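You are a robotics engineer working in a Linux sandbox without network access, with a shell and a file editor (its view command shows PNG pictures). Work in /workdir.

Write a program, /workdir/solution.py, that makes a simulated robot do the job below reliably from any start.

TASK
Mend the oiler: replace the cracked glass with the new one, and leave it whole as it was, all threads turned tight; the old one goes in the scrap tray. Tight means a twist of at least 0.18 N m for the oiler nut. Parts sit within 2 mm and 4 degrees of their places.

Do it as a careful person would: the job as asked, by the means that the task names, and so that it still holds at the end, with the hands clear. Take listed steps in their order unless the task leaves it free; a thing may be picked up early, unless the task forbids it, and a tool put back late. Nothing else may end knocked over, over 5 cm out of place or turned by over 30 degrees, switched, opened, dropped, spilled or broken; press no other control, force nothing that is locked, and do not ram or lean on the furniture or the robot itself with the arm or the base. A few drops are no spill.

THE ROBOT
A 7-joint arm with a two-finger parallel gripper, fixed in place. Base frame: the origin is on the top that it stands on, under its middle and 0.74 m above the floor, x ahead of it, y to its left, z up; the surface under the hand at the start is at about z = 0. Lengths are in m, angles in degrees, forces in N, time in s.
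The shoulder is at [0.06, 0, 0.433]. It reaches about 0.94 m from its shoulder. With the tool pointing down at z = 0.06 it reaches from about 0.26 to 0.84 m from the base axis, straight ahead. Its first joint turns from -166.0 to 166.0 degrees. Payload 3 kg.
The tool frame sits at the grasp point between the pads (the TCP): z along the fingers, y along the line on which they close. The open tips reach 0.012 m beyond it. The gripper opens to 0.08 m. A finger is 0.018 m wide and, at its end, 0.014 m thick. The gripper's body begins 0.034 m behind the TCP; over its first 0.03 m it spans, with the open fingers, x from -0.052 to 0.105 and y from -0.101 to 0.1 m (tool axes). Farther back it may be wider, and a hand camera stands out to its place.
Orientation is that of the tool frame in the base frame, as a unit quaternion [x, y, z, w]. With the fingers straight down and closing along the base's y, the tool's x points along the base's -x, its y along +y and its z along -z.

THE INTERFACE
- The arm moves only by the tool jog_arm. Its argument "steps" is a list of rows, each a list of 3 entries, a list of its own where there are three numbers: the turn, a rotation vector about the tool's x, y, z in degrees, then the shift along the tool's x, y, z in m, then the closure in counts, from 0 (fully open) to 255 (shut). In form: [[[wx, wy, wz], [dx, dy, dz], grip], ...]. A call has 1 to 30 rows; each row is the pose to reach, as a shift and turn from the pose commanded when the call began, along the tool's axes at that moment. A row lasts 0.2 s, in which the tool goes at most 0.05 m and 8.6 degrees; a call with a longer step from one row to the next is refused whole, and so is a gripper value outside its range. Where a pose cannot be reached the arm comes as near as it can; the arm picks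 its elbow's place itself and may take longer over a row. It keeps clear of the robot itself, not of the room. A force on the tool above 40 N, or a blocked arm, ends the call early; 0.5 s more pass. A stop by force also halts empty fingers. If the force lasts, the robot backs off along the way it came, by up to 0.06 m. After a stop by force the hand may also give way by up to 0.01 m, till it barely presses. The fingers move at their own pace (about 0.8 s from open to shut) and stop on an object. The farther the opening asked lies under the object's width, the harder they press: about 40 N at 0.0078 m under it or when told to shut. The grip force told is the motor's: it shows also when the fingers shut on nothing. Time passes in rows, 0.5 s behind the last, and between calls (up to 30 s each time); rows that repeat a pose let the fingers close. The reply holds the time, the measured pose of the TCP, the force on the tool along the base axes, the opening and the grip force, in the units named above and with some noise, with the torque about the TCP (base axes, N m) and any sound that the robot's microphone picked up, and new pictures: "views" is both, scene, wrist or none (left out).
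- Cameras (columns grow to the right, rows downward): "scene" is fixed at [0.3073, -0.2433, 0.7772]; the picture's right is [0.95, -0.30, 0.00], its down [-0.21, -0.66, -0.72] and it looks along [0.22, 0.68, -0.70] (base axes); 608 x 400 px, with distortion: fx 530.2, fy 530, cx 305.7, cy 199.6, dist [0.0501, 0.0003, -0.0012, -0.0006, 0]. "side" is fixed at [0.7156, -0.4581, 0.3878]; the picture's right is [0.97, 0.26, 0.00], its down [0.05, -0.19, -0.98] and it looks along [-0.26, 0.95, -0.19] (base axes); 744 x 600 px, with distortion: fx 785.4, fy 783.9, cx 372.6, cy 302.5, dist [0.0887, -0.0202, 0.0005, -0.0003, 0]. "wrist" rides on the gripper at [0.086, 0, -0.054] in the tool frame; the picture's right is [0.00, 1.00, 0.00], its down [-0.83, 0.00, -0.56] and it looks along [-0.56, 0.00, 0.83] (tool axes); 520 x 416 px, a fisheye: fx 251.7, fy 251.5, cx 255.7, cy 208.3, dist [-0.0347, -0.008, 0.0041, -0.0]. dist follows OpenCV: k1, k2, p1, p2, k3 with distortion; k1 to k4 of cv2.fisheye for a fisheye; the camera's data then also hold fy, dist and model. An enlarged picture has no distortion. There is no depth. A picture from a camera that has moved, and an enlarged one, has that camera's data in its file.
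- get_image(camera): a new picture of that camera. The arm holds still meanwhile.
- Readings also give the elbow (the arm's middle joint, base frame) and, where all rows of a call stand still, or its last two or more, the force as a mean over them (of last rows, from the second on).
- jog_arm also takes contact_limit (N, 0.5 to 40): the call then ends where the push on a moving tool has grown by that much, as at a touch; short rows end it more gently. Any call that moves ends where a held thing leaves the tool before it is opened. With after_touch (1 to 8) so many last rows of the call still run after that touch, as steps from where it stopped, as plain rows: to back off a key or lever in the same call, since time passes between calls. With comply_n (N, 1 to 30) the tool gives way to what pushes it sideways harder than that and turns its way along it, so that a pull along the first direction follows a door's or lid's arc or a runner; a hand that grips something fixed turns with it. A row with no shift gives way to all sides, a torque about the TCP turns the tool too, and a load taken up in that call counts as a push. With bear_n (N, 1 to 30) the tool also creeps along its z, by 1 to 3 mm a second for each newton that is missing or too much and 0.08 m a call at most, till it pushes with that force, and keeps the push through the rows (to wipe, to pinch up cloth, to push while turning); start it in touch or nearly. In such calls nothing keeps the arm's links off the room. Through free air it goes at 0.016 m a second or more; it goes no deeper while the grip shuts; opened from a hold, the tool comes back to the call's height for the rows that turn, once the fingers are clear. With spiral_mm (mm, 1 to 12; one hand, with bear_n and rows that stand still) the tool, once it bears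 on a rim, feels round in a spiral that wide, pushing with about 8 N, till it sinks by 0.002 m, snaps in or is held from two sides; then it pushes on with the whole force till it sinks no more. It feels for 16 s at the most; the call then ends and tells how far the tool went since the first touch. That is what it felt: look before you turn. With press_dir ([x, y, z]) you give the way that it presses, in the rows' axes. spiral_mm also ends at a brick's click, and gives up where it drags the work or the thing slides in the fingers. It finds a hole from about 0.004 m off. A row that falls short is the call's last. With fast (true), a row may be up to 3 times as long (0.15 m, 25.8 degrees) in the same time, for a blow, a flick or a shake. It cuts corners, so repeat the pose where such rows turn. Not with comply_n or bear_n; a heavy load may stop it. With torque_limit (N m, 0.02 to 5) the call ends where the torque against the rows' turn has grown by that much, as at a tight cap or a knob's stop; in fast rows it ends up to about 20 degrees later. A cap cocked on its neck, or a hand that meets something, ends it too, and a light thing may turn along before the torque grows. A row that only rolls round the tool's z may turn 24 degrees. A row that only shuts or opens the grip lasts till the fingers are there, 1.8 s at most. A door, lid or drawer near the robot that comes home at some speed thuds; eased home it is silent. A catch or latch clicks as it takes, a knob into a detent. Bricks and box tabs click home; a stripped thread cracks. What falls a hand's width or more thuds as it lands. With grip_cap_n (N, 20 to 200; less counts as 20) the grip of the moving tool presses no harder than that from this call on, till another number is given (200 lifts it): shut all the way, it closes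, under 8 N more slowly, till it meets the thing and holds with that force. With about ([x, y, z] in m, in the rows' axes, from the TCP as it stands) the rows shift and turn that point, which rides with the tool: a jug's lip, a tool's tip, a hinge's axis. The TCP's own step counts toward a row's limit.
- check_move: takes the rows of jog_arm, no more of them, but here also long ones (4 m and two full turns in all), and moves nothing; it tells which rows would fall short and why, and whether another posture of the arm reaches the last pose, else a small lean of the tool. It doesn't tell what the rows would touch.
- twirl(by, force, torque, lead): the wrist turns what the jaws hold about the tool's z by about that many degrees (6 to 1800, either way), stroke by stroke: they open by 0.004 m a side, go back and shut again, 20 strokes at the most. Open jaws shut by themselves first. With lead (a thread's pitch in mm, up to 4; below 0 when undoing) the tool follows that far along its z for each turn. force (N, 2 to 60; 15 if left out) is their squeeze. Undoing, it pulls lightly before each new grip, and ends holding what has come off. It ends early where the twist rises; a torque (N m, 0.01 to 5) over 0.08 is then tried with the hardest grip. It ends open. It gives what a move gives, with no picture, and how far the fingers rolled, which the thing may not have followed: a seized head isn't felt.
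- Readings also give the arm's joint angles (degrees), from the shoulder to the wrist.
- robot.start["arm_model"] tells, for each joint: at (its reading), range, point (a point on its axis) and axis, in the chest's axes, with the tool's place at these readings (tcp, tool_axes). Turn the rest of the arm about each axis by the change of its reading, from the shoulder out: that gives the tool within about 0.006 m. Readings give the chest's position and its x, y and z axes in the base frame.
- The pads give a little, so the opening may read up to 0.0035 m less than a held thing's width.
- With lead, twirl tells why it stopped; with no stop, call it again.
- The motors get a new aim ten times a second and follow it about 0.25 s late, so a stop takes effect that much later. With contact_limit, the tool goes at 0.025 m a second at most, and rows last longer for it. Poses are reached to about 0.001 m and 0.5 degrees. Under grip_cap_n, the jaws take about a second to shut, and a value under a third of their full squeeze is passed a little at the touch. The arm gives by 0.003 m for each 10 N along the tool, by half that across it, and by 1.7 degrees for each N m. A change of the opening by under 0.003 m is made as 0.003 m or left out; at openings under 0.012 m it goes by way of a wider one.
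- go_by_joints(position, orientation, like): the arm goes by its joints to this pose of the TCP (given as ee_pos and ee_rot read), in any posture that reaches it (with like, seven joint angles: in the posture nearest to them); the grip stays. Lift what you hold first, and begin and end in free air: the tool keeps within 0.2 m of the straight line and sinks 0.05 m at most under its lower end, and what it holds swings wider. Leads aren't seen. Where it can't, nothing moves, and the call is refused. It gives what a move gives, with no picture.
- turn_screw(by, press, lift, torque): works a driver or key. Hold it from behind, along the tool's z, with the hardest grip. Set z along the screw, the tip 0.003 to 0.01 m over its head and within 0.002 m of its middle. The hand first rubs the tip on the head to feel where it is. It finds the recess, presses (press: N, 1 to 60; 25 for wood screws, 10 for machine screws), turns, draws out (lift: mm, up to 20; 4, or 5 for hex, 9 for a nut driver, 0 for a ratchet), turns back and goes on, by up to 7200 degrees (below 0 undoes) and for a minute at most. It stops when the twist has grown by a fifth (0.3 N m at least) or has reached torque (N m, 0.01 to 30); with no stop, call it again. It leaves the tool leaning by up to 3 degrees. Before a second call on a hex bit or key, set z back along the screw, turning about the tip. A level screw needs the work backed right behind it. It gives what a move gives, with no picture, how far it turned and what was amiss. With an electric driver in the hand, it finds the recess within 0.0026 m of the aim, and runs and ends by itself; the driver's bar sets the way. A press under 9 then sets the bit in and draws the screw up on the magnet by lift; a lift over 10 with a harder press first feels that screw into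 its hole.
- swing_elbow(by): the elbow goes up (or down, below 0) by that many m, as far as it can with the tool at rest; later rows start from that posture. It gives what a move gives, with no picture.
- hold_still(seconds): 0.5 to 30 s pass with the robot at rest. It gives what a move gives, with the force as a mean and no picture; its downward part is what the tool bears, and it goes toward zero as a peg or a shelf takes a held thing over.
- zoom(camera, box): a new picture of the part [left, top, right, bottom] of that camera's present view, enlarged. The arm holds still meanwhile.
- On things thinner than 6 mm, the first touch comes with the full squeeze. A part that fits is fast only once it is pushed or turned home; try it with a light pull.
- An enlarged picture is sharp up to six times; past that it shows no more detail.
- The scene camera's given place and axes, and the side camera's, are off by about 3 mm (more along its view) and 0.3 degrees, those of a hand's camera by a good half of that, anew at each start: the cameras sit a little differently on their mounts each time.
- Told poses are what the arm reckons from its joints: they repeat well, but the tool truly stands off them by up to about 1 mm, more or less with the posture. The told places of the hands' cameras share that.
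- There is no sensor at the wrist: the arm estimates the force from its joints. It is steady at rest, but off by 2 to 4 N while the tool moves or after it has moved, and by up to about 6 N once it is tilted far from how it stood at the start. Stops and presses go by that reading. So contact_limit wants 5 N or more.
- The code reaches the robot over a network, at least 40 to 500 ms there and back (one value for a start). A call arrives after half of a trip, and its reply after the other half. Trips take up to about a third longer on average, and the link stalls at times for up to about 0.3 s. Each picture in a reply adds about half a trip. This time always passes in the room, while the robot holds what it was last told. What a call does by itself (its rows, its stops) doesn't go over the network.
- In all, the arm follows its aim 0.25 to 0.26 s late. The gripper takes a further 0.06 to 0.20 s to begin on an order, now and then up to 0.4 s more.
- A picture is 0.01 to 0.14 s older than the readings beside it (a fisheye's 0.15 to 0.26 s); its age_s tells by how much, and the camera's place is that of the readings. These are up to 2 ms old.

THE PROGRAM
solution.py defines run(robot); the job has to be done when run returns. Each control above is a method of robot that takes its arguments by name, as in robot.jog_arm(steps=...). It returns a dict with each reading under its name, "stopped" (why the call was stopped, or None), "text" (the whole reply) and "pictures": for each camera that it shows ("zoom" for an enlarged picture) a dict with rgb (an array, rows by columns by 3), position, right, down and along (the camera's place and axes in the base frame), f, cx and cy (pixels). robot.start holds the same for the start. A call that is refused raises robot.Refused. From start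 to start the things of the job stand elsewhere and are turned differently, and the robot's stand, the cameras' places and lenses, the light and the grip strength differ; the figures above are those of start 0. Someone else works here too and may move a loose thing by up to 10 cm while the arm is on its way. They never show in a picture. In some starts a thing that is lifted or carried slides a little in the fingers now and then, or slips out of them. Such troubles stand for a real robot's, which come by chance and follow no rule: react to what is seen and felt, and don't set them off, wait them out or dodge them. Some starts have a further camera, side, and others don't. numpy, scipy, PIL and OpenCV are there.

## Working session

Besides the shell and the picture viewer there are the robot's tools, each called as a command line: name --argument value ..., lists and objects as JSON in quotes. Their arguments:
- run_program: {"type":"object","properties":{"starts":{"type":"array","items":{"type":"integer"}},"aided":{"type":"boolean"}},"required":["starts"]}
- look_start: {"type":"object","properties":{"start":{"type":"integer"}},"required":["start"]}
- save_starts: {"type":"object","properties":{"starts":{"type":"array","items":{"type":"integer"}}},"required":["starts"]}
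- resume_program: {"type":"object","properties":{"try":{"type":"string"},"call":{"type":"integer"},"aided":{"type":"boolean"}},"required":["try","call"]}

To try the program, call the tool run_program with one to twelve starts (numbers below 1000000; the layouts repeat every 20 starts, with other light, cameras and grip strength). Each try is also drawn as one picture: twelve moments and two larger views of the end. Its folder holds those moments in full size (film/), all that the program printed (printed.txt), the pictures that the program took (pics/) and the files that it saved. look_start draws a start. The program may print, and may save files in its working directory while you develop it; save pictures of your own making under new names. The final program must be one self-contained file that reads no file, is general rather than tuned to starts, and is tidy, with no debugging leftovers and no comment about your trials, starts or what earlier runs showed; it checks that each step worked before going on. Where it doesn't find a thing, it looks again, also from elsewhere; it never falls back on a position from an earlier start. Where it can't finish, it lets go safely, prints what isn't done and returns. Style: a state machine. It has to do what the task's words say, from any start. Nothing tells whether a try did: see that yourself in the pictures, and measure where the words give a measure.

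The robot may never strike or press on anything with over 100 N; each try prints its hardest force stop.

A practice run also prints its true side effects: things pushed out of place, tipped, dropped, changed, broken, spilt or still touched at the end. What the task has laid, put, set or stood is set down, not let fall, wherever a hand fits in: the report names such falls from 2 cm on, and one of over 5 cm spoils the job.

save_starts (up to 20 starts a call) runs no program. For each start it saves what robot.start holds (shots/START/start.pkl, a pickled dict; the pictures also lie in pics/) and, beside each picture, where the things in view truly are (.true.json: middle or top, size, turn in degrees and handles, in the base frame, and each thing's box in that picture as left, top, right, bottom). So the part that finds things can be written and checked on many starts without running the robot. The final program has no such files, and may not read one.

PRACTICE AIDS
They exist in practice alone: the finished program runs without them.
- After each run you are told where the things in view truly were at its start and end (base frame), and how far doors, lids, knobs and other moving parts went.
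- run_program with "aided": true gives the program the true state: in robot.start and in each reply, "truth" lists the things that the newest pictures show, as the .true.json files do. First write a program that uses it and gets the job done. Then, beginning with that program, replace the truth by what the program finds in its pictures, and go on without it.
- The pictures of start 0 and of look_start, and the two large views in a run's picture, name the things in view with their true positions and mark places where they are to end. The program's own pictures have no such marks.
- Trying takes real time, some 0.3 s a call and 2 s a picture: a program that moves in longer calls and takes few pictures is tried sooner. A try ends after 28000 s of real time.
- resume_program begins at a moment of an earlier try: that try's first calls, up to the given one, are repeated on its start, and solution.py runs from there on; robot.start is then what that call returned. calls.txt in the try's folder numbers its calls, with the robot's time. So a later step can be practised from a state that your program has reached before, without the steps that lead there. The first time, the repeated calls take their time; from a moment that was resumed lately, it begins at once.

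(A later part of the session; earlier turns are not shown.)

View /workdir/w/m_scene_0.png

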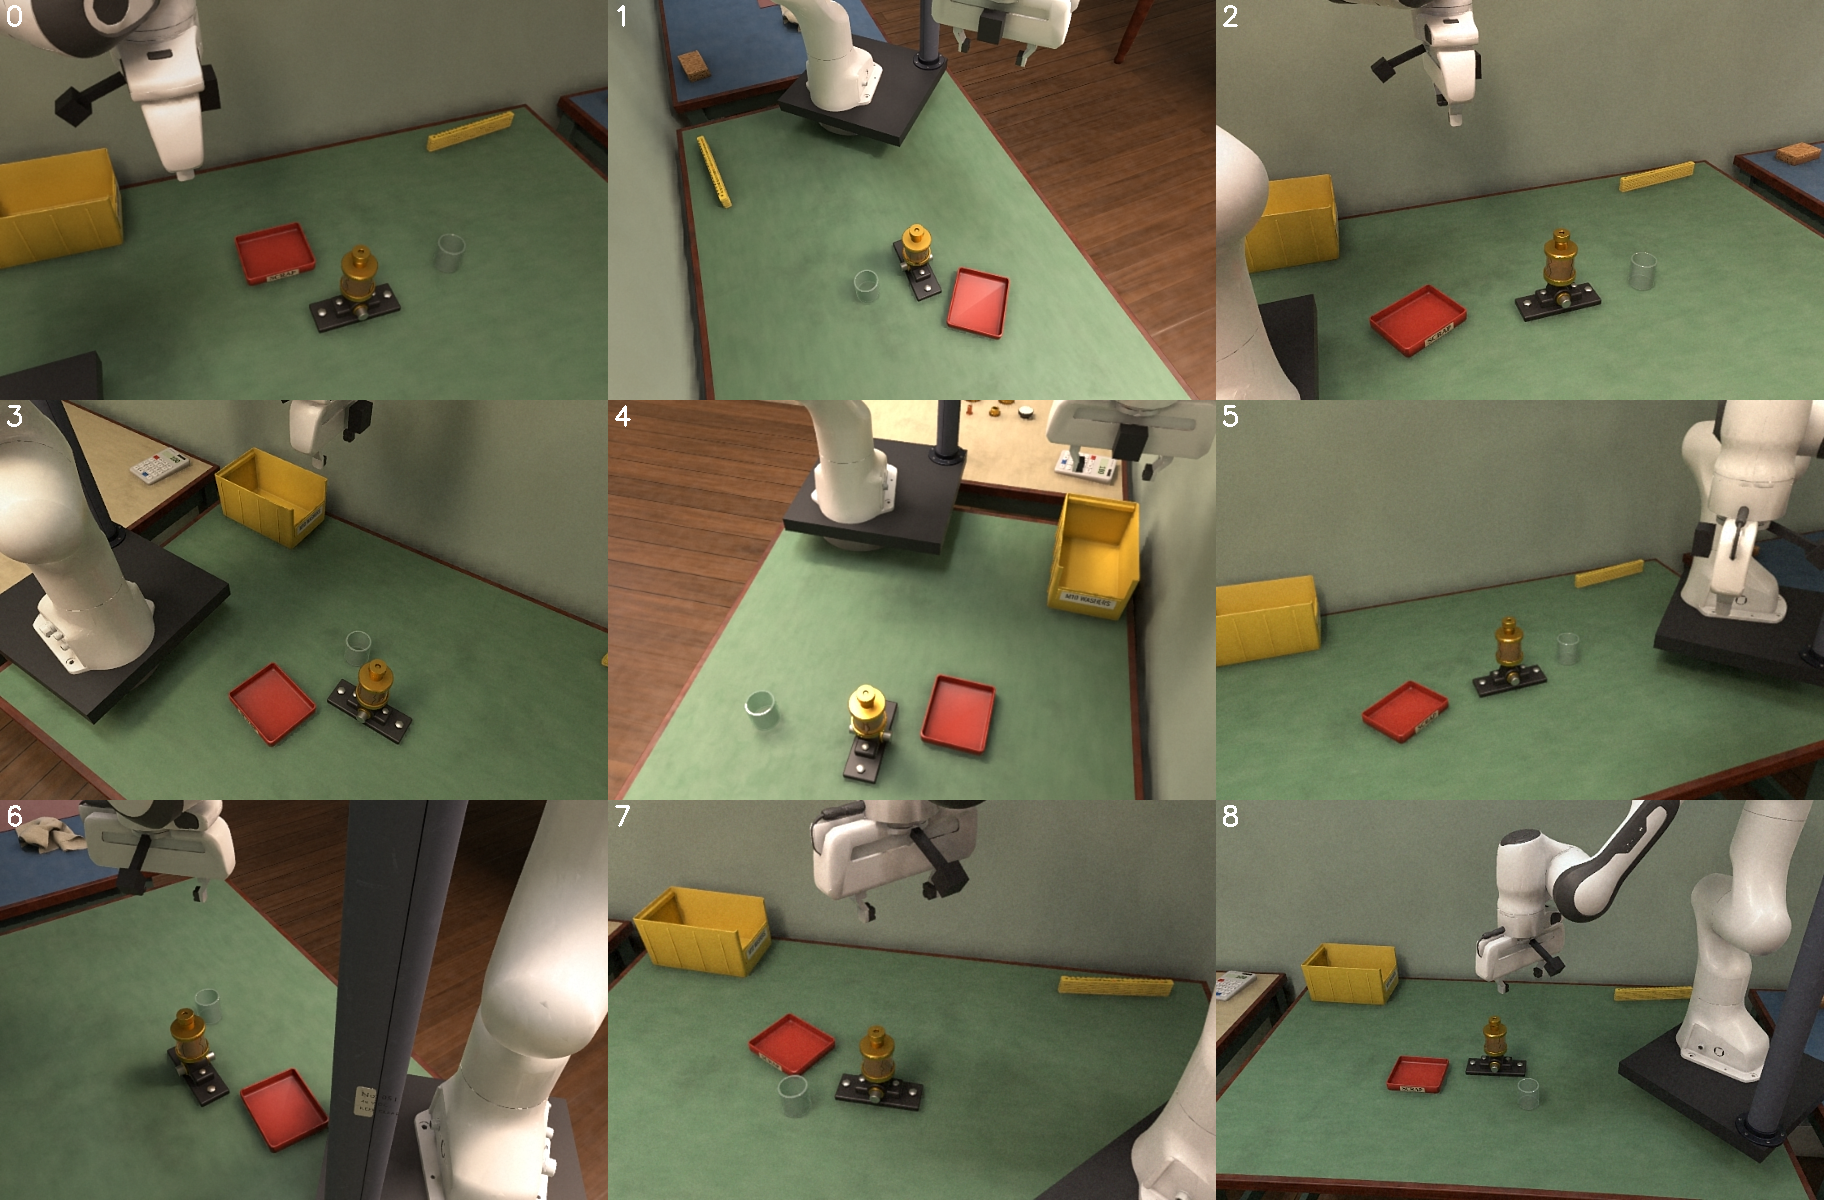

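View /workdir/w/m_scene_9.png

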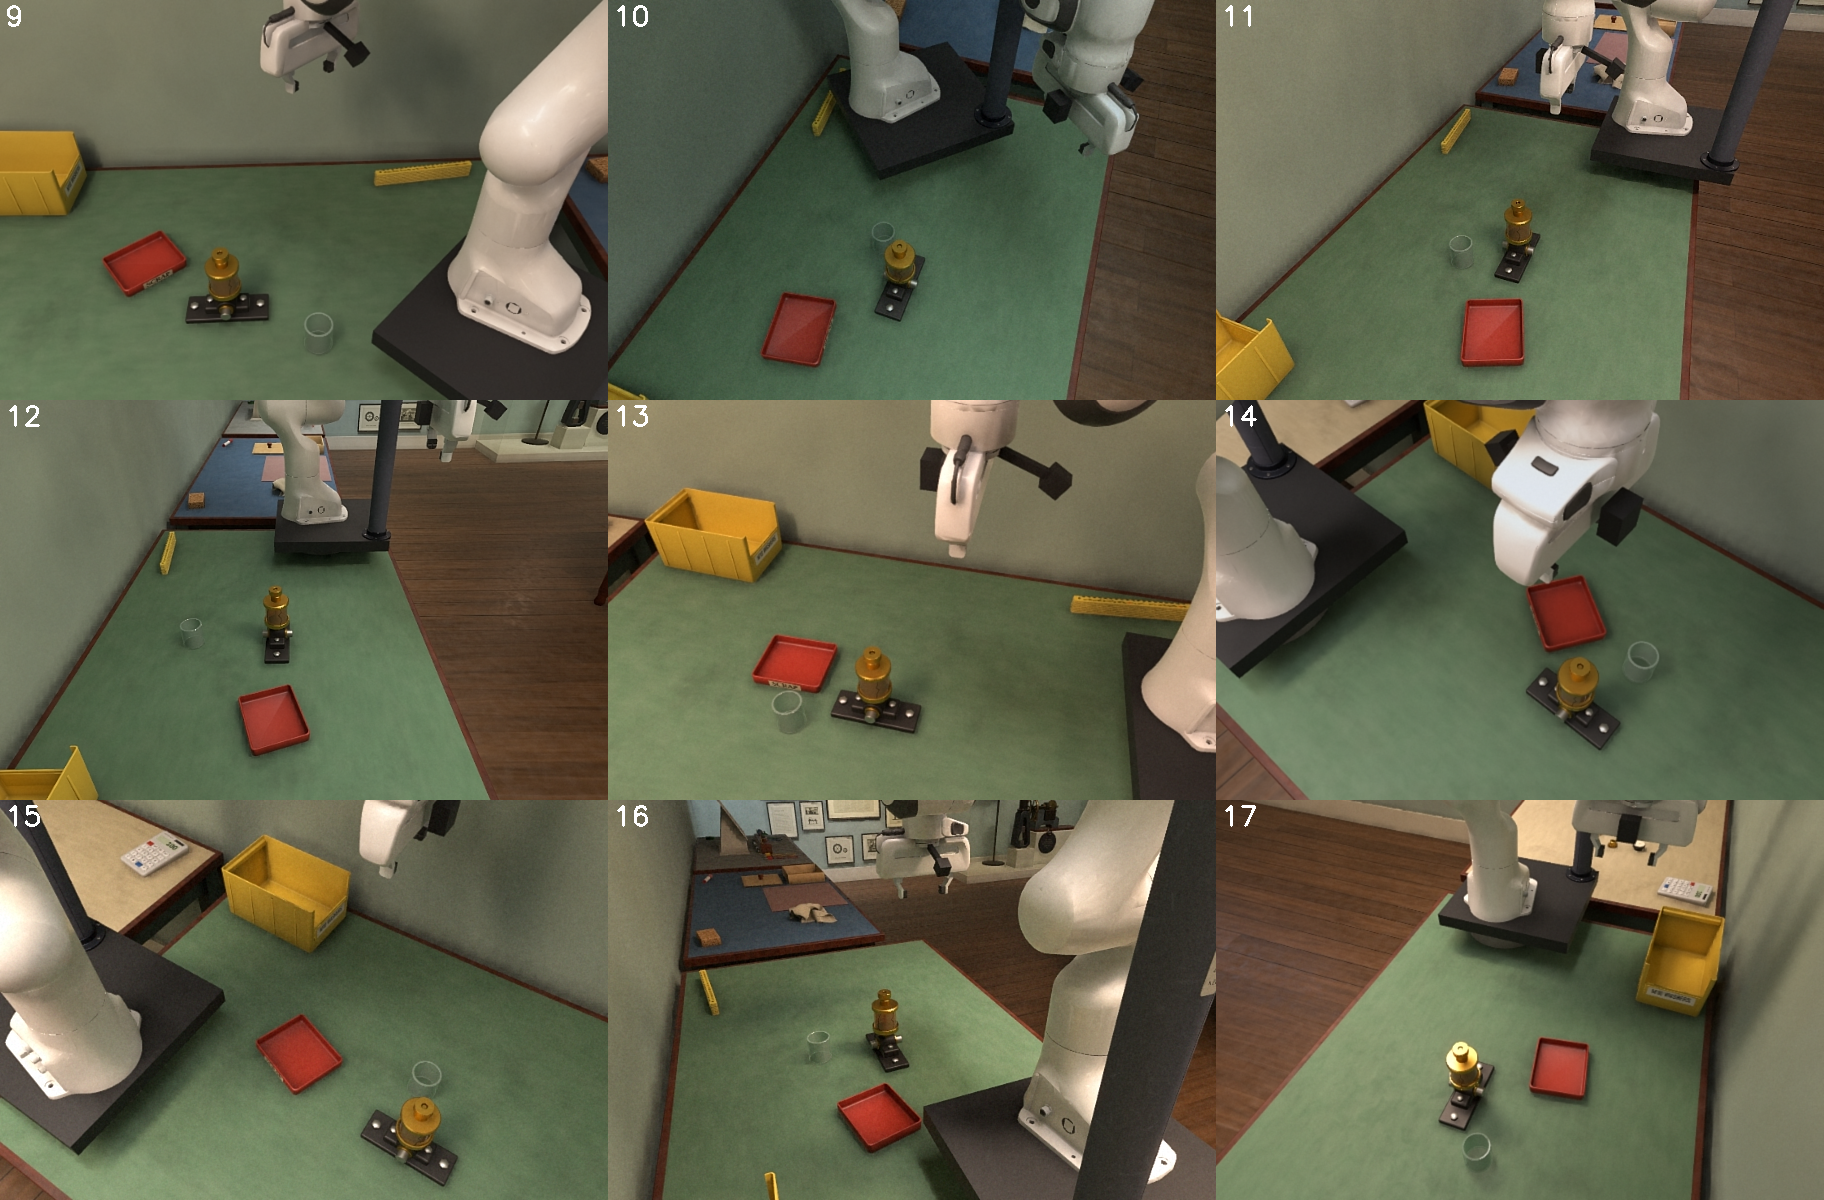

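View /workdir/w/m_wrist_0.png

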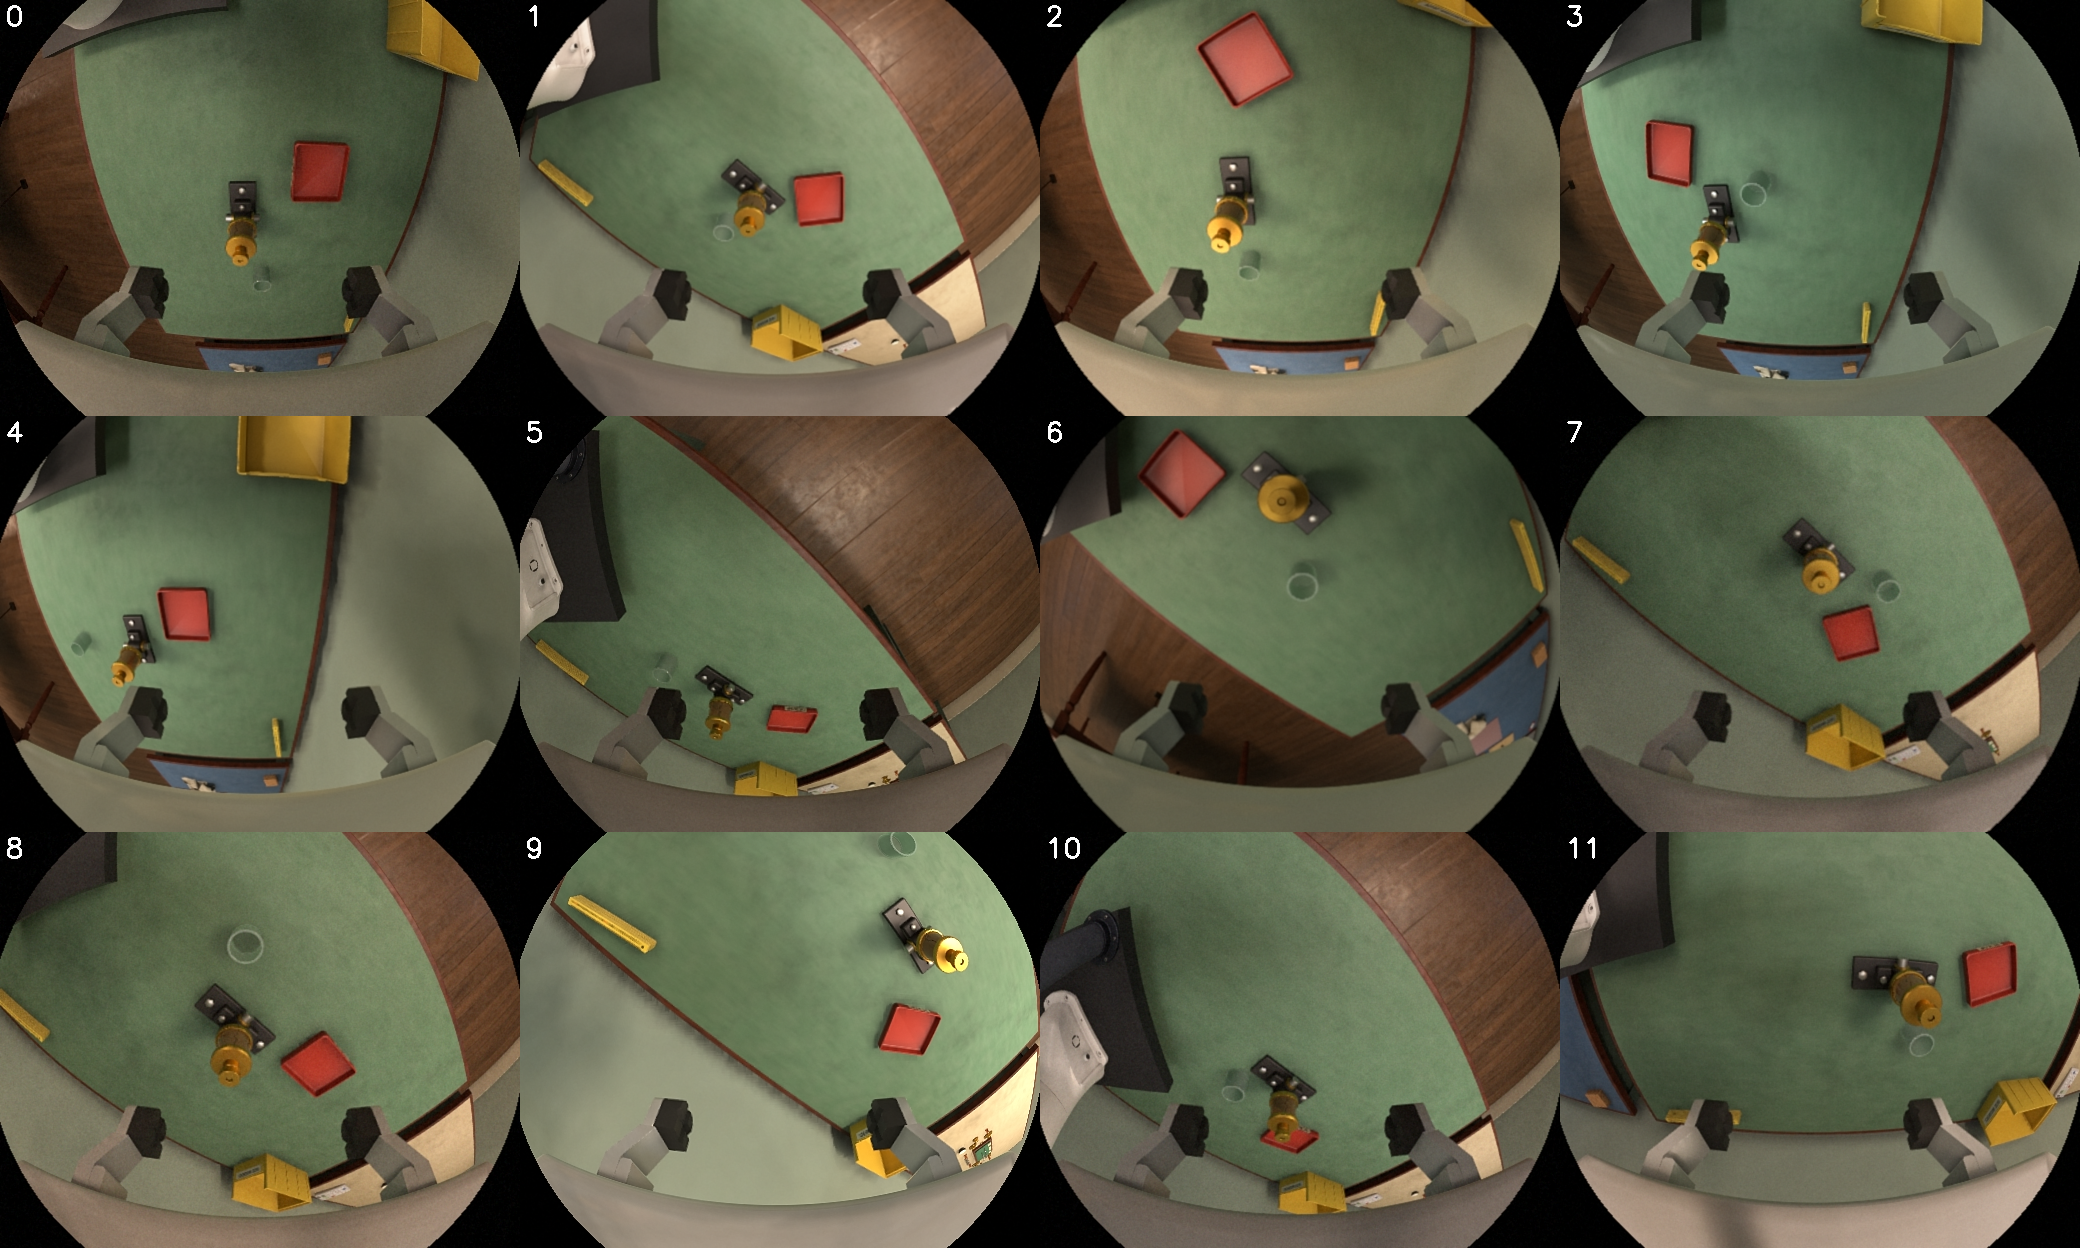

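```bash
cd /workdir; cat > w/lib.py <<'E'
import numpy as np, cv2, pickle
from scipy.spatial.transform import Rotation as Rot

def down(yaw):
    return Rot.from_euler('z', yaw, degrees=True) * Rot.from_quat([0, 1, 0, 0])

def project(pic, P):
    P = np.atleast_2d(np.asarray(P, float)) - pic['position']
    x, y, z = P @ pic['right'], P @ pic['down'], P @ pic['along']
    d = pic.get('dist'); m = pic.get('model')
    if m == 'fisheye':
        r = np.hypot(x, y); t = np.arctan2(r, z)
        td = t * (1 + d[0]*t**2 + d[1]*t**4 + d[2]*t**6 + d[3]*t**8)
        u, v = x / r * td, y / r * td
    else:
        u, v = x / z, y / z
        if d is not None:
            r2 = u*u + v*v; k = 1 + d[0]*r2 + d[1]*r2**2 + d[4]*r2**3
            u, v = u*k + 2*d[2]*u*v + d[3]*(r2+2*u*u), v*k + d[2]*(r2+2*v*v) + 2*d[3]*u*v
    return np.stack([pic['f']*u + pic['cx'], pic.get('fy', pic['f'])*v + pic['cy']], -1)

class A:
    def __init__(s, robot):
        s.r = robot; s.last = robot.start; s.g = 0; s.n = 0
    def pose(s):
        return np.array(s.last['ee_pos']), Rot.from_quat(s.last['ee_rot'])
    def call(s, name, **k):
        o = getattr(s.r, name)(**k)
        if 'ee_pos' in o: s.last = o
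        print('--', name, {a: b for a, b in k.items() if a != 'steps'}, '\n   ', o['text'].replace('\n', ' | '))
        return o
    def move(s, p, R=None, v=0.04, g=None, hold=0, **k):
        p0, R0 = s.pose()
        if g is not None: s.g = g
        d = R0.inv().apply(np.array(p) - p0)
        w = np.zeros(3) if R is None else (R0.inv() * R).as_rotvec(degrees=True)
        n = int(max(1, np.ceil(np.linalg.norm(d)/v), np.ceil(np.linalg.norm(w)/8)))
        assert n + hold <= 30, n
        rows = [[list(w*i/n), list(d*i/n), s.g] for i in list(range(1, n+1)) + [n]*hold]
        return s.call('jog_arm', steps=rows, **k)
    def grip(s, g, **k):
        s.g = g
        return s.call('jog_arm', steps=[[[0,0,0],[0,0,0],g]], **k)
    def save(s, name, pic):
        pickle.dump((pic, {a: b for a, b in s.last.items() if a != 'pictures'}), open(name + '.pkl', 'wb'))
    def shot(s, name, cam='wrist'):
        o = s.r.get_image(camera=cam); p = o['pictures'][cam]; s.save(name, p); return p
    def zoom(s, name, cam, pic, P, half):
        c = project(pic, P)[0]
        o = s.r.zoom(camera=cam, box=[int(c[0]-half), int(c[1]-half), int(c[0]+half), int(c[1]+half)])
        print(o['text'])
        p = o['pictures']['zoom']; s.save(name, p); return p
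E
cat w/lib.py > solution.py; cat >> solution.py <<'E'

def run(robot):
    a = A(robot)
    T = {t['name']: t for t in robot.start['truth']}
    o = np.array(T['oiler nut']['centre'])
    S = robot.start['pictures']
    a.zoom('side0', 'side', S['side'], [o[0], o[1], 0.11], 62)
    a.zoom('scene0', 'scene', S['scene'], [o[0], o[1], 0.10], 45)
    a.zoom('side1', 'side', S['side'], T['glass']['centre'], 62)
    a.move([o[0], o[1], 0.25], down(0))
    p = a.shot('w0')
    a.zoom('w0z', 'wrist', p, [o[0], o[1], 0.14], 60)
    a.move([o[0], o[1], 0.18], down(0))
    p = a.shot('w1')
    a.zoom('w1z', 'wrist', p, [o[0], o[1], 0.14], 80)
    a.move([o[0], o[1], 0.149], down(0), v=0.01)
    a.move([o[0], o[1], 0.149], down(0), v=0.01)
    p = a.shot('w2')
    a.zoom('side2', 'side', S['side'], [o[0], o[1], 0.13], 62)
    a.call('twirl', by=-360, force=20, lead=-1.0)
    a.zoom('side3', 'side', S['side'], [o[0], o[1], 0.13], 62)
E
```

```text
(no output)
```

run_program --starts '[0]' --aided true

```text
start 0: the program ran to its end; ended at 44 s after 15 calls; force stops 0; side effects: none; picture: runs/002_start0/film.png
truly, at the start (base frame, m): glass middle [0.751, 0.271, 0.028], turned -65.0 degrees; oiler cover middle [0.55, 0.228, 0.128], turned 0.0 degrees; oiler nut middle [0.55, 0.228, 0.147], turned 0.0 degrees; cracked glass middle [0.55, 0.228, 0.096], turned 0.0 degrees; scrap tray top [0.45, 0.384, 0.004], turned 0.0 degrees; scrap tray middle [0.45, 0.384, 0.011], turned 0.0 degrees
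truly, at the end (base frame, m): glass middle [0.751, 0.271, 0.028], turned -65.0 degrees; oiler cover middle [0.55, 0.228, 0.128], turned 0.0 degrees; oiler nut middle [0.55, 0.228, 0.148], turned 1.0 degrees; cracked glass middle [0.55, 0.228, 0.096], turned 0.0 degrees; scrap tray top [0.45, 0.384, 0.004], turned 0.0 degrees; scrap tray middle [0.45, 0.384, 0.011], turned 0.0 degrees
 and cy of its own
-- jog_arm {} 
    t: 3.6 | ee_pos: [0.5509, 0.2281, 0.2501] | ee_rot: [0.0, 1.0, 0.0, -0.002] | force: [-0.8, -0.2, -0.7] | ft_torque: [0.1, -0.06, -0.03] | width: 0.08 | finger_force: 0.0 | joint angles: [32.9, 14.8, -7.9, 128.9, 3.5, 36.6, 22.4] | elbow: [0.2, 0.0768, 0.718] | joints allow a turn about the tool's z of: [100.0, -240.0] | chest position: [0.0002, 0.0001, 0.4332] | chest axes: [[1.0, 0.0, 0.0], [0.0, 1.0, 0.0], [0.0, 0.0, 1.0]]
4.03 times; it has an f, cx and cy of its own
-- jog_arm {} 
    t: 5.7 | ee_pos: [0.5499, 0.2276, 0.1806] | ee_rot: [0.0, 1.0, 0.0, 0.0] | force: [-2.0, 0.3, 1.3] | ft_torque: [-0.03, -0.28, -0.05] | width: 0.08 | finger_force: 0.1 | joint angles: [31.7, 23.7, -6.3, 128.9, 5.5, 27.7, 21.0] | elbow: [0.237, 0.098, 0.6899] | joints allow a turn about the tool's z of: [130.0, -270.0] | chest position: [0.0002, 0.0001, 0.4332] | chest axes: [[1.0, 0.0, 0.0], [0.0, 1.0, 0.0], [0.0, 0.0, 1.0]]
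2.86 times; it has an f, cx and cy of its own
-- jog_arm {} 
    t: 8.1 | ee_pos: [0.5498, 0.2283, 0.1486] | ee_rot: [0.0, 1.0, 0.0, 0.0] | force: [-0.5, 0.7, -2.1] | ft_torque: [0.02, 0.09, -0.05] | width: 0.08 | finger_force: 0.1 | joint angles: [31.1, 28.2, -5.5, 128.0, 6.4, 24.1, 20.5] | elbow: [0.254, 0.1079, 0.6729] | joints allow a turn about the tool's z of: [130.0, -270.0] | chest position: [0.0002, 0.0001, 0.4332] | chest axes: [[1.0, 0.0, 0.0], [0.0, 1.0, 0.0], [0.0, 0.0, 1.0]]
-- jog_arm {} 
    t: 9.1 | ee_pos: [0.5498, 0.2282, 0.1488] | ee_rot: [0.0, 1.0, 0.0, 0.0] | force: [-0.4, 0.7, -2.2] | ft_torque: [0.02, 0.11, -0.05] | width: 0.08 | finger_force: 0.1 | joint angles: [31.1, 28.2, -5.5, 128.0, 6.3, 24.1, 20.5] | elbow: [0.254, 0.1079, 0.6729] | joints allow a turn about the tool's z of: [130.0, -270.0] | chest position: [0.0002, 0.0001, 0.4332] | chest axes: [[1.0, 0.0, 0.0], [0.0, 1.0, 0.0], [0.0, 0.0, 1.0]]
4.89 times; it has an f, cx and cy of its own
-- twirl {'by': -360, 'force': 20, 'lead': -1.0} 
    t: 43.5 | ee_pos: [0.5498, 0.228, 0.1496] | ee_rot: [1.0, -0.003, 0.0, -0.003] | force: [0.0, 0.2, -1.0] | mean force: [0.04, 0.21, -1.05] | ft_torque: [0.08, -0.01, -0.08] | width: 0.044 | finger_force: 0.0 | joint angles: [-9.8, 33.4, 31.7, 126.3, -35.7, 29.1, -130.1] | elbow: [0.2971, 0.003, 0.658] | chest position: [0.0002, 0.0001, 0.4332] | chest axes: [[1.0, 0.0, 0.0], [0.0, 1.0, 0.0], [0.0, 0.0, 1.0]] | fingers rolled: -360.0 | strokes: 4
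4.89 times; it has an f, cx and cy of its own
```

```bash
cd /workdir; ls runs/002_start0 runs/002_start0/pics; cat runs/002_start0/calls.txt | cut -c1-200; cat > w/show.py <<'E'
import sys,pickle,cv2,numpy as np
d=sys.argv[1]; cols=int(sys.argv[2]); H=int(sys.argv[3]); ims=[]
for n in sys.argv[4:]:
    if n.endswith('.png'): im=cv2.imread(f'{d}/{n}')
    else: im=pickle.load(open(f'{d}/{n}.pkl','rb'))[0]['rgb'][:,:,::-1].copy()
    im=cv2.resize(im,(int(im.shape[1]*H/im.shape[0]),H),interpolation=cv2.INTER_AREA if H<im.shape[0] else cv2.INTER_CUBIC)
    cv2.putText(im,n,(5,20),0,0.6,(255,255,255),1); ims.append(im)
rows=[np.hstack(ims[j:j+cols]) for j in range(0,len(ims),cols)]
W=max(r.shape[1] for r in rows)
cv2.imwrite('w/v.png',np.vstack([np.pad(r,((0,0),(0,W-r.shape[1]),(0,0))) for r in rows]))
E
python3 w/show.py runs/002_start0 3 480 side0 scene0 side1 w0 w0z w1z w2 side2 side3; head -20 runs/002_start0/printed.txt | cut -c1-300
```

```text
runs/002_start0:
calls.txt
film
film.png
pics
printed.txt
scene0.pkl
side0.pkl
side1.pkl
side2.pkl
side3.pkl
solution.py
w0.pkl
w0z.pkl
w1.pkl
w1z.pkl
w2.pkl

runs/002_start0/pics:
000_scene.json
000_scene.png
000_side.json
000_side.png
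000_wrist.json
000_wrist.png
001_zoom.json
001_zoom.png
002_zoom.json
002_zoom.png
003_zoom.json
003_zoom.png
005_wrist.json
005_wrist.png
006_zoom.json
006_zoom.png
009_wrist.json
009_wrist.png
010_zoom.json
010_zoom.png
013_wrist.json
013_wrist.png
014_zoom.json
014_zoom.png
017_zoom.json
017_zoom.png
1 0.2 s zoom
2 0.6 s zoom
3 1.1 s zoom
4 3.6 s jog_arm
5 3.9 s get_image
6 4.3 s zoom
7 5.7 s jog_arm
8 5.9 s get_image
9 6.4 s zoom
10 8.1 s jog_arm
11 9.1 s jog_arm
12 9.4 s get_image
13 9.8 s zoom
14 43.5 s twirl
15 43.9 s zoom
4.90 times; it has an f, cx and cy of its own
4.42 times; it has an f, cx and cy of its own
4.93 times; it has an f, cx and cy of its own
-- jog_arm {} 
    t: 3.6 | ee_pos: [0.5509, 0.2281, 0.2501] | ee_rot: [0.0, 1.0, 0.0, -0.002] | force: [-0.8, -0.2, -0.7] | ft_torque: [0.1, -0.06, -0.03] | width: 0.08 | finger_force: 0.0 | joint angles: [32.9, 14.8, -7.9, 128.9, 3.5, 36.6, 22.4] | elbow: [0.2, 0.0768, 0.718] | joints allow a turn about the tool
4.03 times; it has an f, cx and cy of its own
-- jog_arm {} 
    t: 5.7 | ee_pos: [0.5499, 0.2276, 0.1806] | ee_rot: [0.0, 1.0, 0.0, 0.0] | force: [-2.0, 0.3, 1.3] | ft_torque: [-0.03, -0.28, -0.05] | width: 0.08 | finger_force: 0.1 | joint angles: [31.7, 23.7, -6.3, 128.9, 5.5, 27.7, 21.0] | elbow: [0.237, 0.098, 0.6899] | joints allow a turn about the tool'
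2.86 times; it has an f, cx and cy of its own
-- jog_arm {} 
    t: 8.1 | ee_pos: [0.5498, 0.2283, 0.1486] | ee_rot: [0.0, 1.0, 0.0, 0.0] | force: [-0.5, 0.7, -2.1] | ft_torque: [0.02, 0.09, -0.05] | width: 0.08 | finger_force: 0.1 | joint angles: [31.1, 28.2, -5.5, 128.0, 6.4, 24.1, 20.5] | elbow: [0.254, 0.1079, 0.6729] | joints allow a turn about the tool'
-- jog_arm {} 
    t: 9.1 | ee_pos: [0.5498, 0.2282, 0.1488] | ee_rot: [0.0, 1.0, 0.0, 0.0] | force: [-0.4, 0.7, -2.2] | ft_torque: [0.02, 0.11, -0.05] | width: 0.08 | finger_force: 0.1 | joint angles: [31.1, 28.2, -5.5, 128.0, 6.3, 24.1, 20.5] | elbow: [0.254, 0.1079, 0.6729] | joints allow a turn about the tool'
4.89 times; it has an f, cx and cy of its own
-- twirl {'by': -360, 'force': 20, 'lead': -1.0} 
    t: 43.5 | ee_pos: [0.5498, 0.228, 0.1496] | ee_rot: [1.0, -0.003, 0.0, -0.003] | force: [0.0, 0.2, -1.0] | mean force: [0.04, 0.21, -1.05] | ft_torque: [0.08, -0.01, -0.08] | width: 0.044 | finger_force: 0.0 | joint angles: [-9.8, 33.4, 31.7, 126.3, -35.7, 29.1, -130.1] | elbow: [0.2971, 0.003, 
4.89 times; it has an f, cx and cy of its own
```

View /workdir/w/v.png

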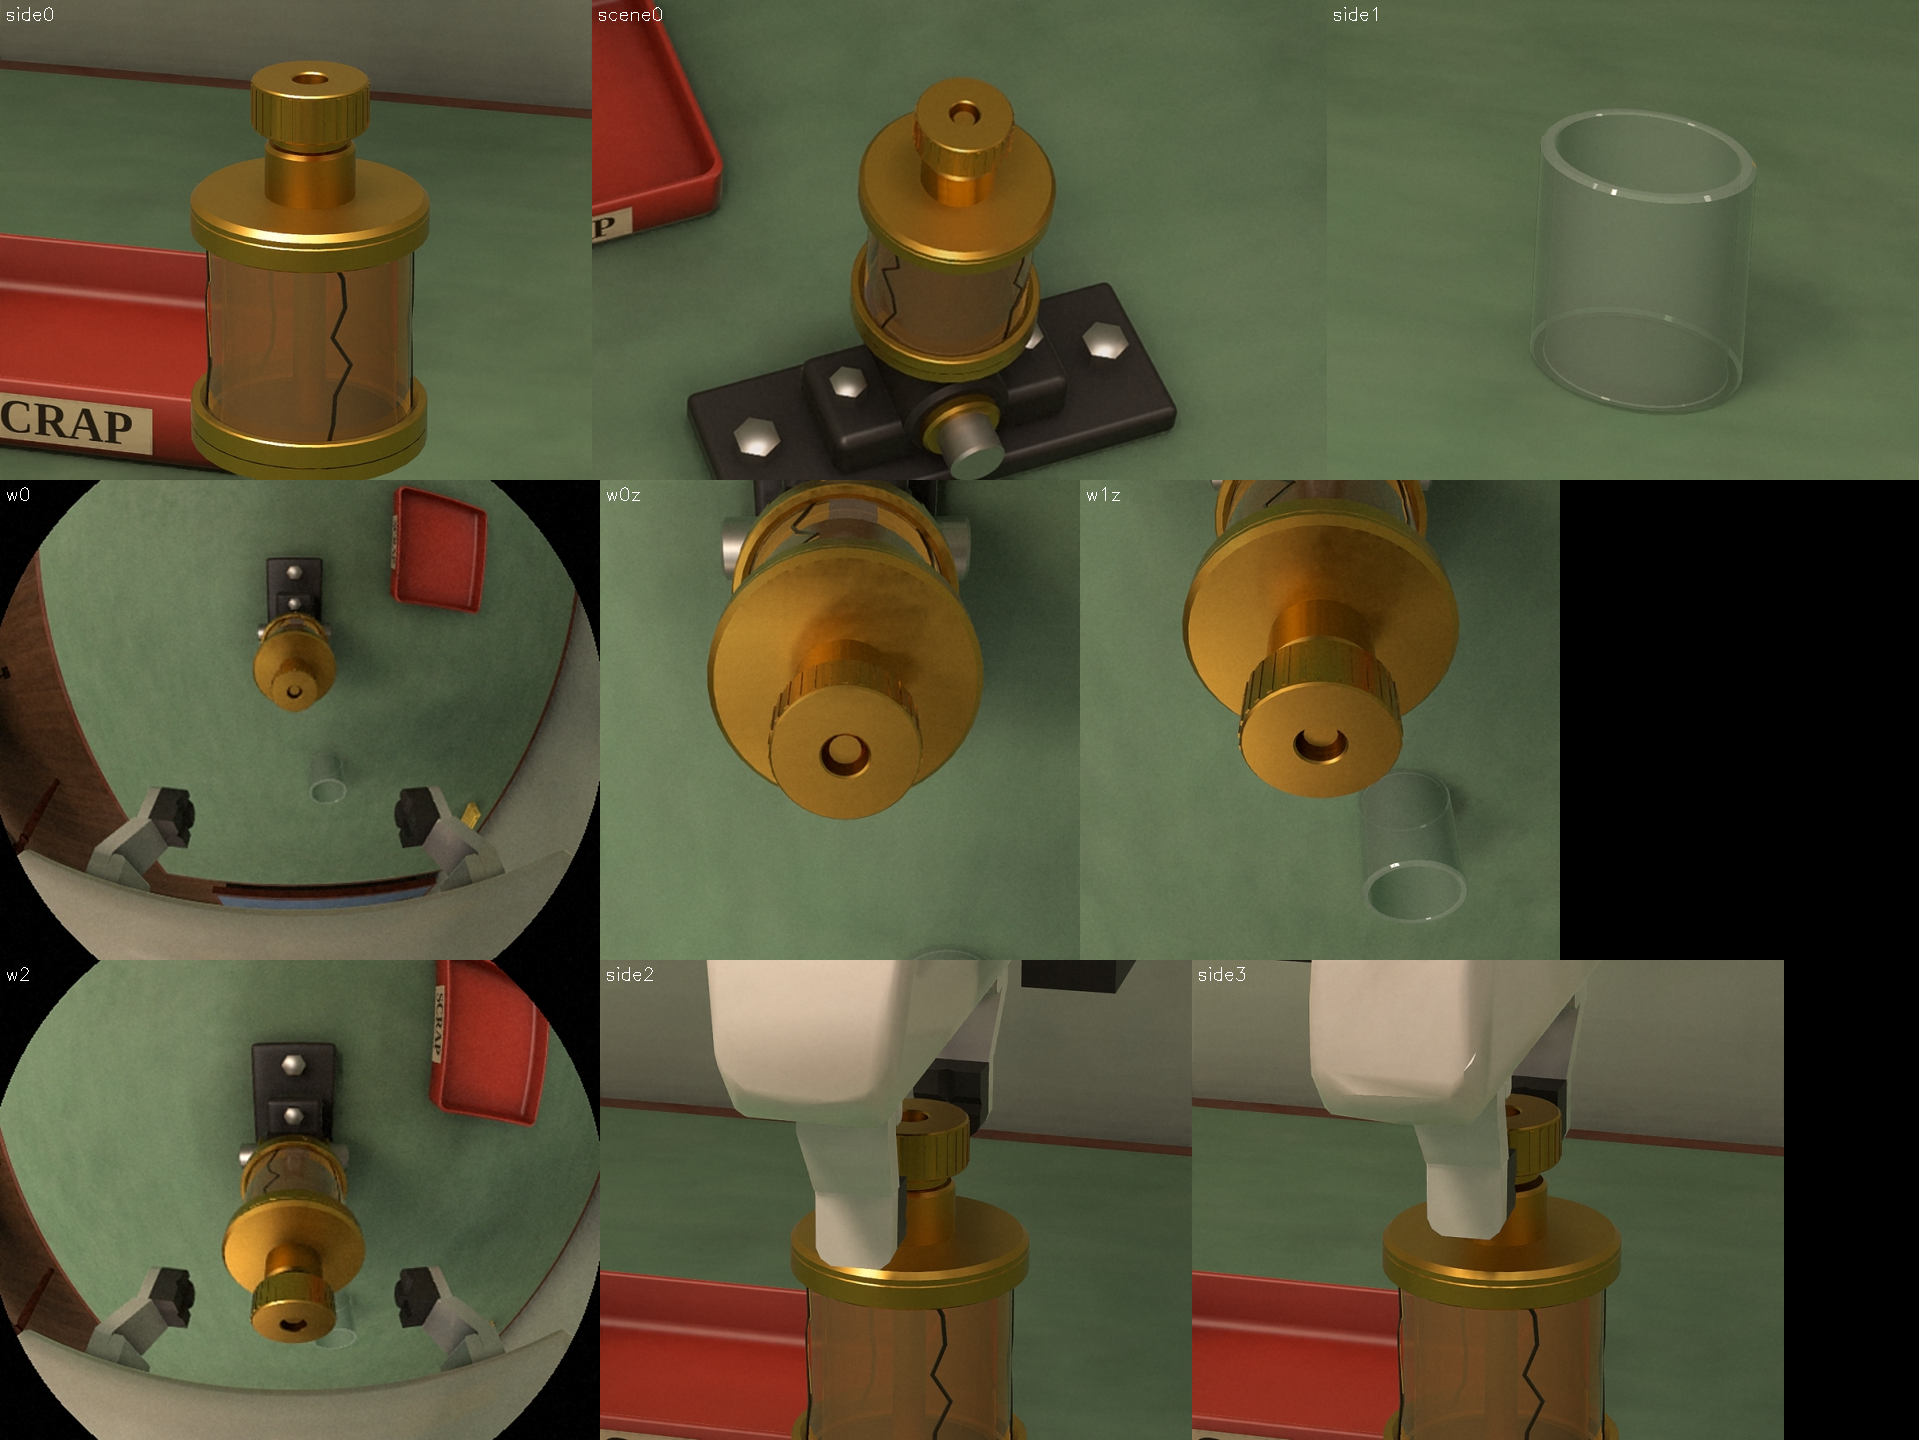

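```bash
cd /workdir; cat w/lib.py > solution.py; cat >> solution.py <<'E'

def run(robot):
    a = A(robot)
    o = np.array([0.55, 0.228])
    S = {c: a.shot(c, c) for c in ('side', 'scene')}
    for i in range(3):
        r = a.call('twirl', by=-1080, force=20, lead=-1.0)
        print(r.get('stopped'), r.keys())
        a.zoom('side%d' % i, 'side', S['side'], [o[0], o[1], 0.14], 62)
        if r['width'] < 0.032: break
E
```

```text
(no output)
```

resume_program --try "runs/002_start0" --call 15 --aided true

```text
start 0: the program ran to its end; ended at 196 s after 6 calls; force stops 0; side effects: ol nut is still touched; picture: runs/003_start0/film.png
truly, at the start (base frame, m): glass middle [0.751, 0.271, 0.028], turned -65.0 degrees; oiler cover middle [0.55, 0.228, 0.128], turned 0.0 degrees; oiler nut middle [0.55, 0.228, 0.147], turned 0.0 degrees; cracked glass middle [0.55, 0.228, 0.096], turned 0.0 degrees; scrap tray top [0.45, 0.384, 0.004], turned 0.0 degrees; scrap tray middle [0.45, 0.384, 0.011], turned 0.0 degrees
truly, at the end (base frame, m): glass middle [0.751, 0.271, 0.028], turned -65.0 degrees; oiler cover middle [0.55, 0.228, 0.128], turned 0.0 degrees; oiler nut middle [0.55, 0.228, 0.159], turned 72.0 degrees; cracked glass middle [0.55, 0.228, 0.096], turned 0.0 degrees; scrap tray top [0.45, 0.384, 0.004], turned 0.0 degrees; scrap tray middle [0.45, 0.384, 0.011], turned 0.0 degrees
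-- twirl {'by': -1080, 'force': 20, 'lead': -1.0} 
    t: 121.7 | ee_pos: [0.5499, 0.2279, 0.1532] | ee_rot: [0.821, 0.571, 0.0, -0.002] | force: [-1.8, 1.0, 0.4] | mean force: [-1.82, 1.18, 0.39] | ft_torque: [0.03, -0.03, -0.16] | width: 0.044 | finger_force: 0.2 | joint angles: [-25.4, 41.1, 47.2, 124.4, -52.2, 37.3, -190.0] | elbow: [0.3121, -0.0519, 0.6339] | chest position: [0.0002, 0.0001, 0.4332] | chest axes: [[1.0, 0.0, 0.0], [0.0, 1.0, 0.0], [0.0, 0.0, 1.0]] | fingers rolled: -970.0 | strokes: 6
None dict_keys(['stopped', 'text', 't', 'ee_pos', 'ee_rot', 'force', 'mean force', 'ft_torque', 'width', 'finger_force', 'joint angles', 'elbow', 'chest position', 'chest axes', 'fingers rolled', 'strokes', 'truth', 'pictures'])
4.88 times; it has an f, cx and cy of its own
-- twirl {'by': -1080, 'force': 20, 'lead': -1.0} 
    t: 195.1 | ee_pos: [0.5501, 0.228, 0.1618] | ee_rot: [0.819, 0.574, -0.004, 0.003] | force: [-2.0, 0.2, -1.8] | ft_torque: [-0.04, -0.37, -0.01] | width: 0.0276 | finger_force: 19.9 | joint angles: [-26.0, 40.3, 48.6, 124.4, -51.5, 38.9, -190.6] | elbow: [0.3081, -0.0521, 0.6388] | chest position: [0.0002, 0.0001, 0.4332] | chest axes: [[1.0, 0.0, 0.0], [0.0, 1.0, 0.0], [0.0, 0.0, 1.0]] | fingers rolled: -900.0 | strokes: 6 | stopped: it has come off its thread and is still held
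it has come off its thread and is still held dict_keys(['stopped', 'text', 't', 'ee_pos', 'ee_rot', 'force', 'ft_torque', 'width', 'finger_force', 'joint angles', 'elbow', 'chest position', 'chest axes', 'fingers rolled', 'strokes', 'truth', 'pictures'])
4.88 times; it has an f, cx and cy of its own
```

```bash
cd /workdir; cat w/lib.py > solution.py; cat >> solution.py <<'E'

def run(robot):
    a = A(robot)
    a.g = 255
    o = np.array([0.55, 0.228])
    S = {c: a.shot(c, c) for c in ('side', 'scene')}
    p, R = a.pose()
    a.grip(255, grip_cap_n=30)
    a.move([p[0], p[1], 0.19], v=0.01)
    a.zoom('side0', 'side', S['side'], [o[0], o[1], 0.15], 62)
    w = a.shot('w0')
    a.zoom('w0z', 'wrist', w, [o[0], o[1], 0.17], 80)
    a.move([p[0], p[1], 0.22], down(0))
    a.move([0.6, 0.11, 0.22], down(0))
    a.move([0.6, 0.11, 0.03], down(0))
    a.move([0.6, 0.11, 0.005], down(0), v=0.003, contact_limit=6)
    a.call('hold_still', seconds=0.5)
    a.grip(100)
    a.move([0.6, 0.11, 0.1], down(0))
    w = a.shot('w1')
    a.zoom('w1z', 'wrist', w, [0.6, 0.11, 0.01], 50)
    a.zoom('side1', 'side', S['side'], [0.6, 0.11, 0.01], 40)
    a.move([0.6, 0.11, 0.22], down(0))
    a.move([o[0], o[1], 0.19], down(0))
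    w = a.shot('w2')
    a.zoom('w2z', 'wrist', w, [o[0], o[1], 0.135], 70)
    a.zoom('side2', 'side', S['side'], [o[0], o[1], 0.13], 62)
    a.move([o[0], o[1], 0.138], down(0), v=0.01)
    a.move([o[0], o[1], 0.138], down(0), v=0.01)
    a.grip(255, grip_cap_n=30)
    a.zoom('side3', 'side', S['side'], [o[0], o[1], 0.13], 62)
    a.move([o[0], o[1], 0.19], v=0.005)
    a.zoom('side4', 'side', S['side'], [o[0], o[1], 0.14], 62)
    w = a.shot('w3')
    print(a.r.get_image(camera='side')['truth'])
E
```

```text
(no output)
```

resume_program --try "runs/003_start0" --call 21 --aided true

```text
start 0: the program crashed; ended at 204 s after 10 calls; force stops 0; side effects: ol nut is still touched; picture: runs/004_start0/film.png
truly, at the start (base frame, m): glass middle [0.751, 0.271, 0.028], turned -65.0 degrees; oiler cover middle [0.55, 0.228, 0.128], turned 0.0 degrees; oiler nut middle [0.55, 0.228, 0.147], turned 0.0 degrees; cracked glass middle [0.55, 0.228, 0.096], turned 0.0 degrees; scrap tray top [0.45, 0.384, 0.004], turned 0.0 degrees; scrap tray middle [0.45, 0.384, 0.011], turned 0.0 degrees
truly, at the end (base frame, m): glass middle [0.751, 0.271, 0.028], turned -65.0 degrees; oiler cover middle [0.55, 0.228, 0.128], turned 0.0 degrees; oiler nut middle [0.55, 0.227, 0.196], turned 103.0 degrees; cracked glass middle [0.55, 0.228, 0.096], turned 0.0 degrees; scrap tray top [0.45, 0.384, 0.004], turned 0.0 degrees; scrap tray middle [0.45, 0.384, 0.011], turned 0.0 degrees
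1.0, 0.0, 0.0], [0.0, 1.0, 0.0], [0.0, 0.0, 1.0]]
4.88 times; it has an f, cx and cy of its own
2.71 times; it has an f, cx and cy of its own
-- jog_arm {} 
    t: 202.2 | ee_pos: [0.5505, 0.2276, 0.1992] | ee_rot: [0.64, 0.768, -0.002, 0.004] | force: [-1.3, -0.1, -1.0] | ft_torque: [-0.03, -0.1, -0.05] | width: 0.0272 | finger_force: 38.7 | joint angles: [-50.3, 84.5, 84.5, 122.4, -88.6, 82.8, -208.6] | elbow: [0.3249, -0.19, 0.4549] | out of reach, approached as far as the arm can: row 5 (row 5: joint 7 at its end (1 is at the shoulder); short by 0.002 m and 9.0 degrees) | joints allow a turn about the tool's z of: [330.0, 0.0] | chest position: [0.0002, 0.0001, 0.4332] | chest axes: [[1.0, -0.0001, 0.0], [0.0001, 1.0, 0.0], [0.0, 0.0, 1.0]]
-- jog_arm {} 
    t: 203.2 | ee_pos: [0.5503, 0.2278, 0.199] | ee_rot: [0.64, 0.768, -0.003, 0.003] | force: [-1.5, -0.8, -1.2] | ft_torque: [0.08, -0.09, -0.05] | width: 0.0272 | finger_force: 39.0 | joint angles: [-50.3, 84.5, 84.4, 122.4, -88.6, 82.8, -208.6] | elbow: [0.3249, -0.19, 0.4549] | out of reach, approached as far as the arm can: row 1 (row 1: joint 7 at its end (1 is at the shoulder); short by 0.013 m and 8.0 degrees) | joints allow a turn about the tool's z of: [330.0, 0.0] | chest position: [0.0002, 0.0001, 0.4332] | chest axes: [[1.0, 0.0, 0.0], [0.0, 1.0, 0.0], [0.0, 0.0, 1.0]]
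-- jog_arm {} 
    t: 204.2 | ee_pos: [0.5503, 0.2278, 0.199] | ee_rot: [0.64, 0.768, -0.003, 0.003] | force: [-1.5, -0.9, -1.2] | ft_torque: [0.09, -0.09, -0.06] | width: 0.0272 | finger_force: 39.0 | joint angles: [-50.3, 84.5, 84.4, 122.4, -88.6, 82.8, -208.6] | elbow: [0.3249, -0.19, 0.4549] | out of reach, approached as far as the arm can: row 1 (row 1: joint 7 at its end (1 is at the shoulder); short by 0.021 m and 8.0 degrees) | joints allow a turn about the tool's z of: [330.0, 0.0] | chest position: [0.0002, 0.0001, 0.4332] | chest axes: [[1.0, 0.0, 0.0], [0.0, 1.0, 0.0], [0.0, 0.0, 1.0]]
Traceback (most recent call last):
  File "solution.py", line 68, in run
    a.move([0.6, 0.11, 0.005], down(0), v=0.003, contact_limit=6)
    ~~~~~~^^^^^^^^^^^^^^^^^^^^^^^^^^^^^^^^^^^^^^^^^^^^^^^^^^^^^^^
  File "solution.py", line 38, in move
    assert n + hold <= 30, n
           ^^^^^^^^^^^^^^
AssertionError: 78
```

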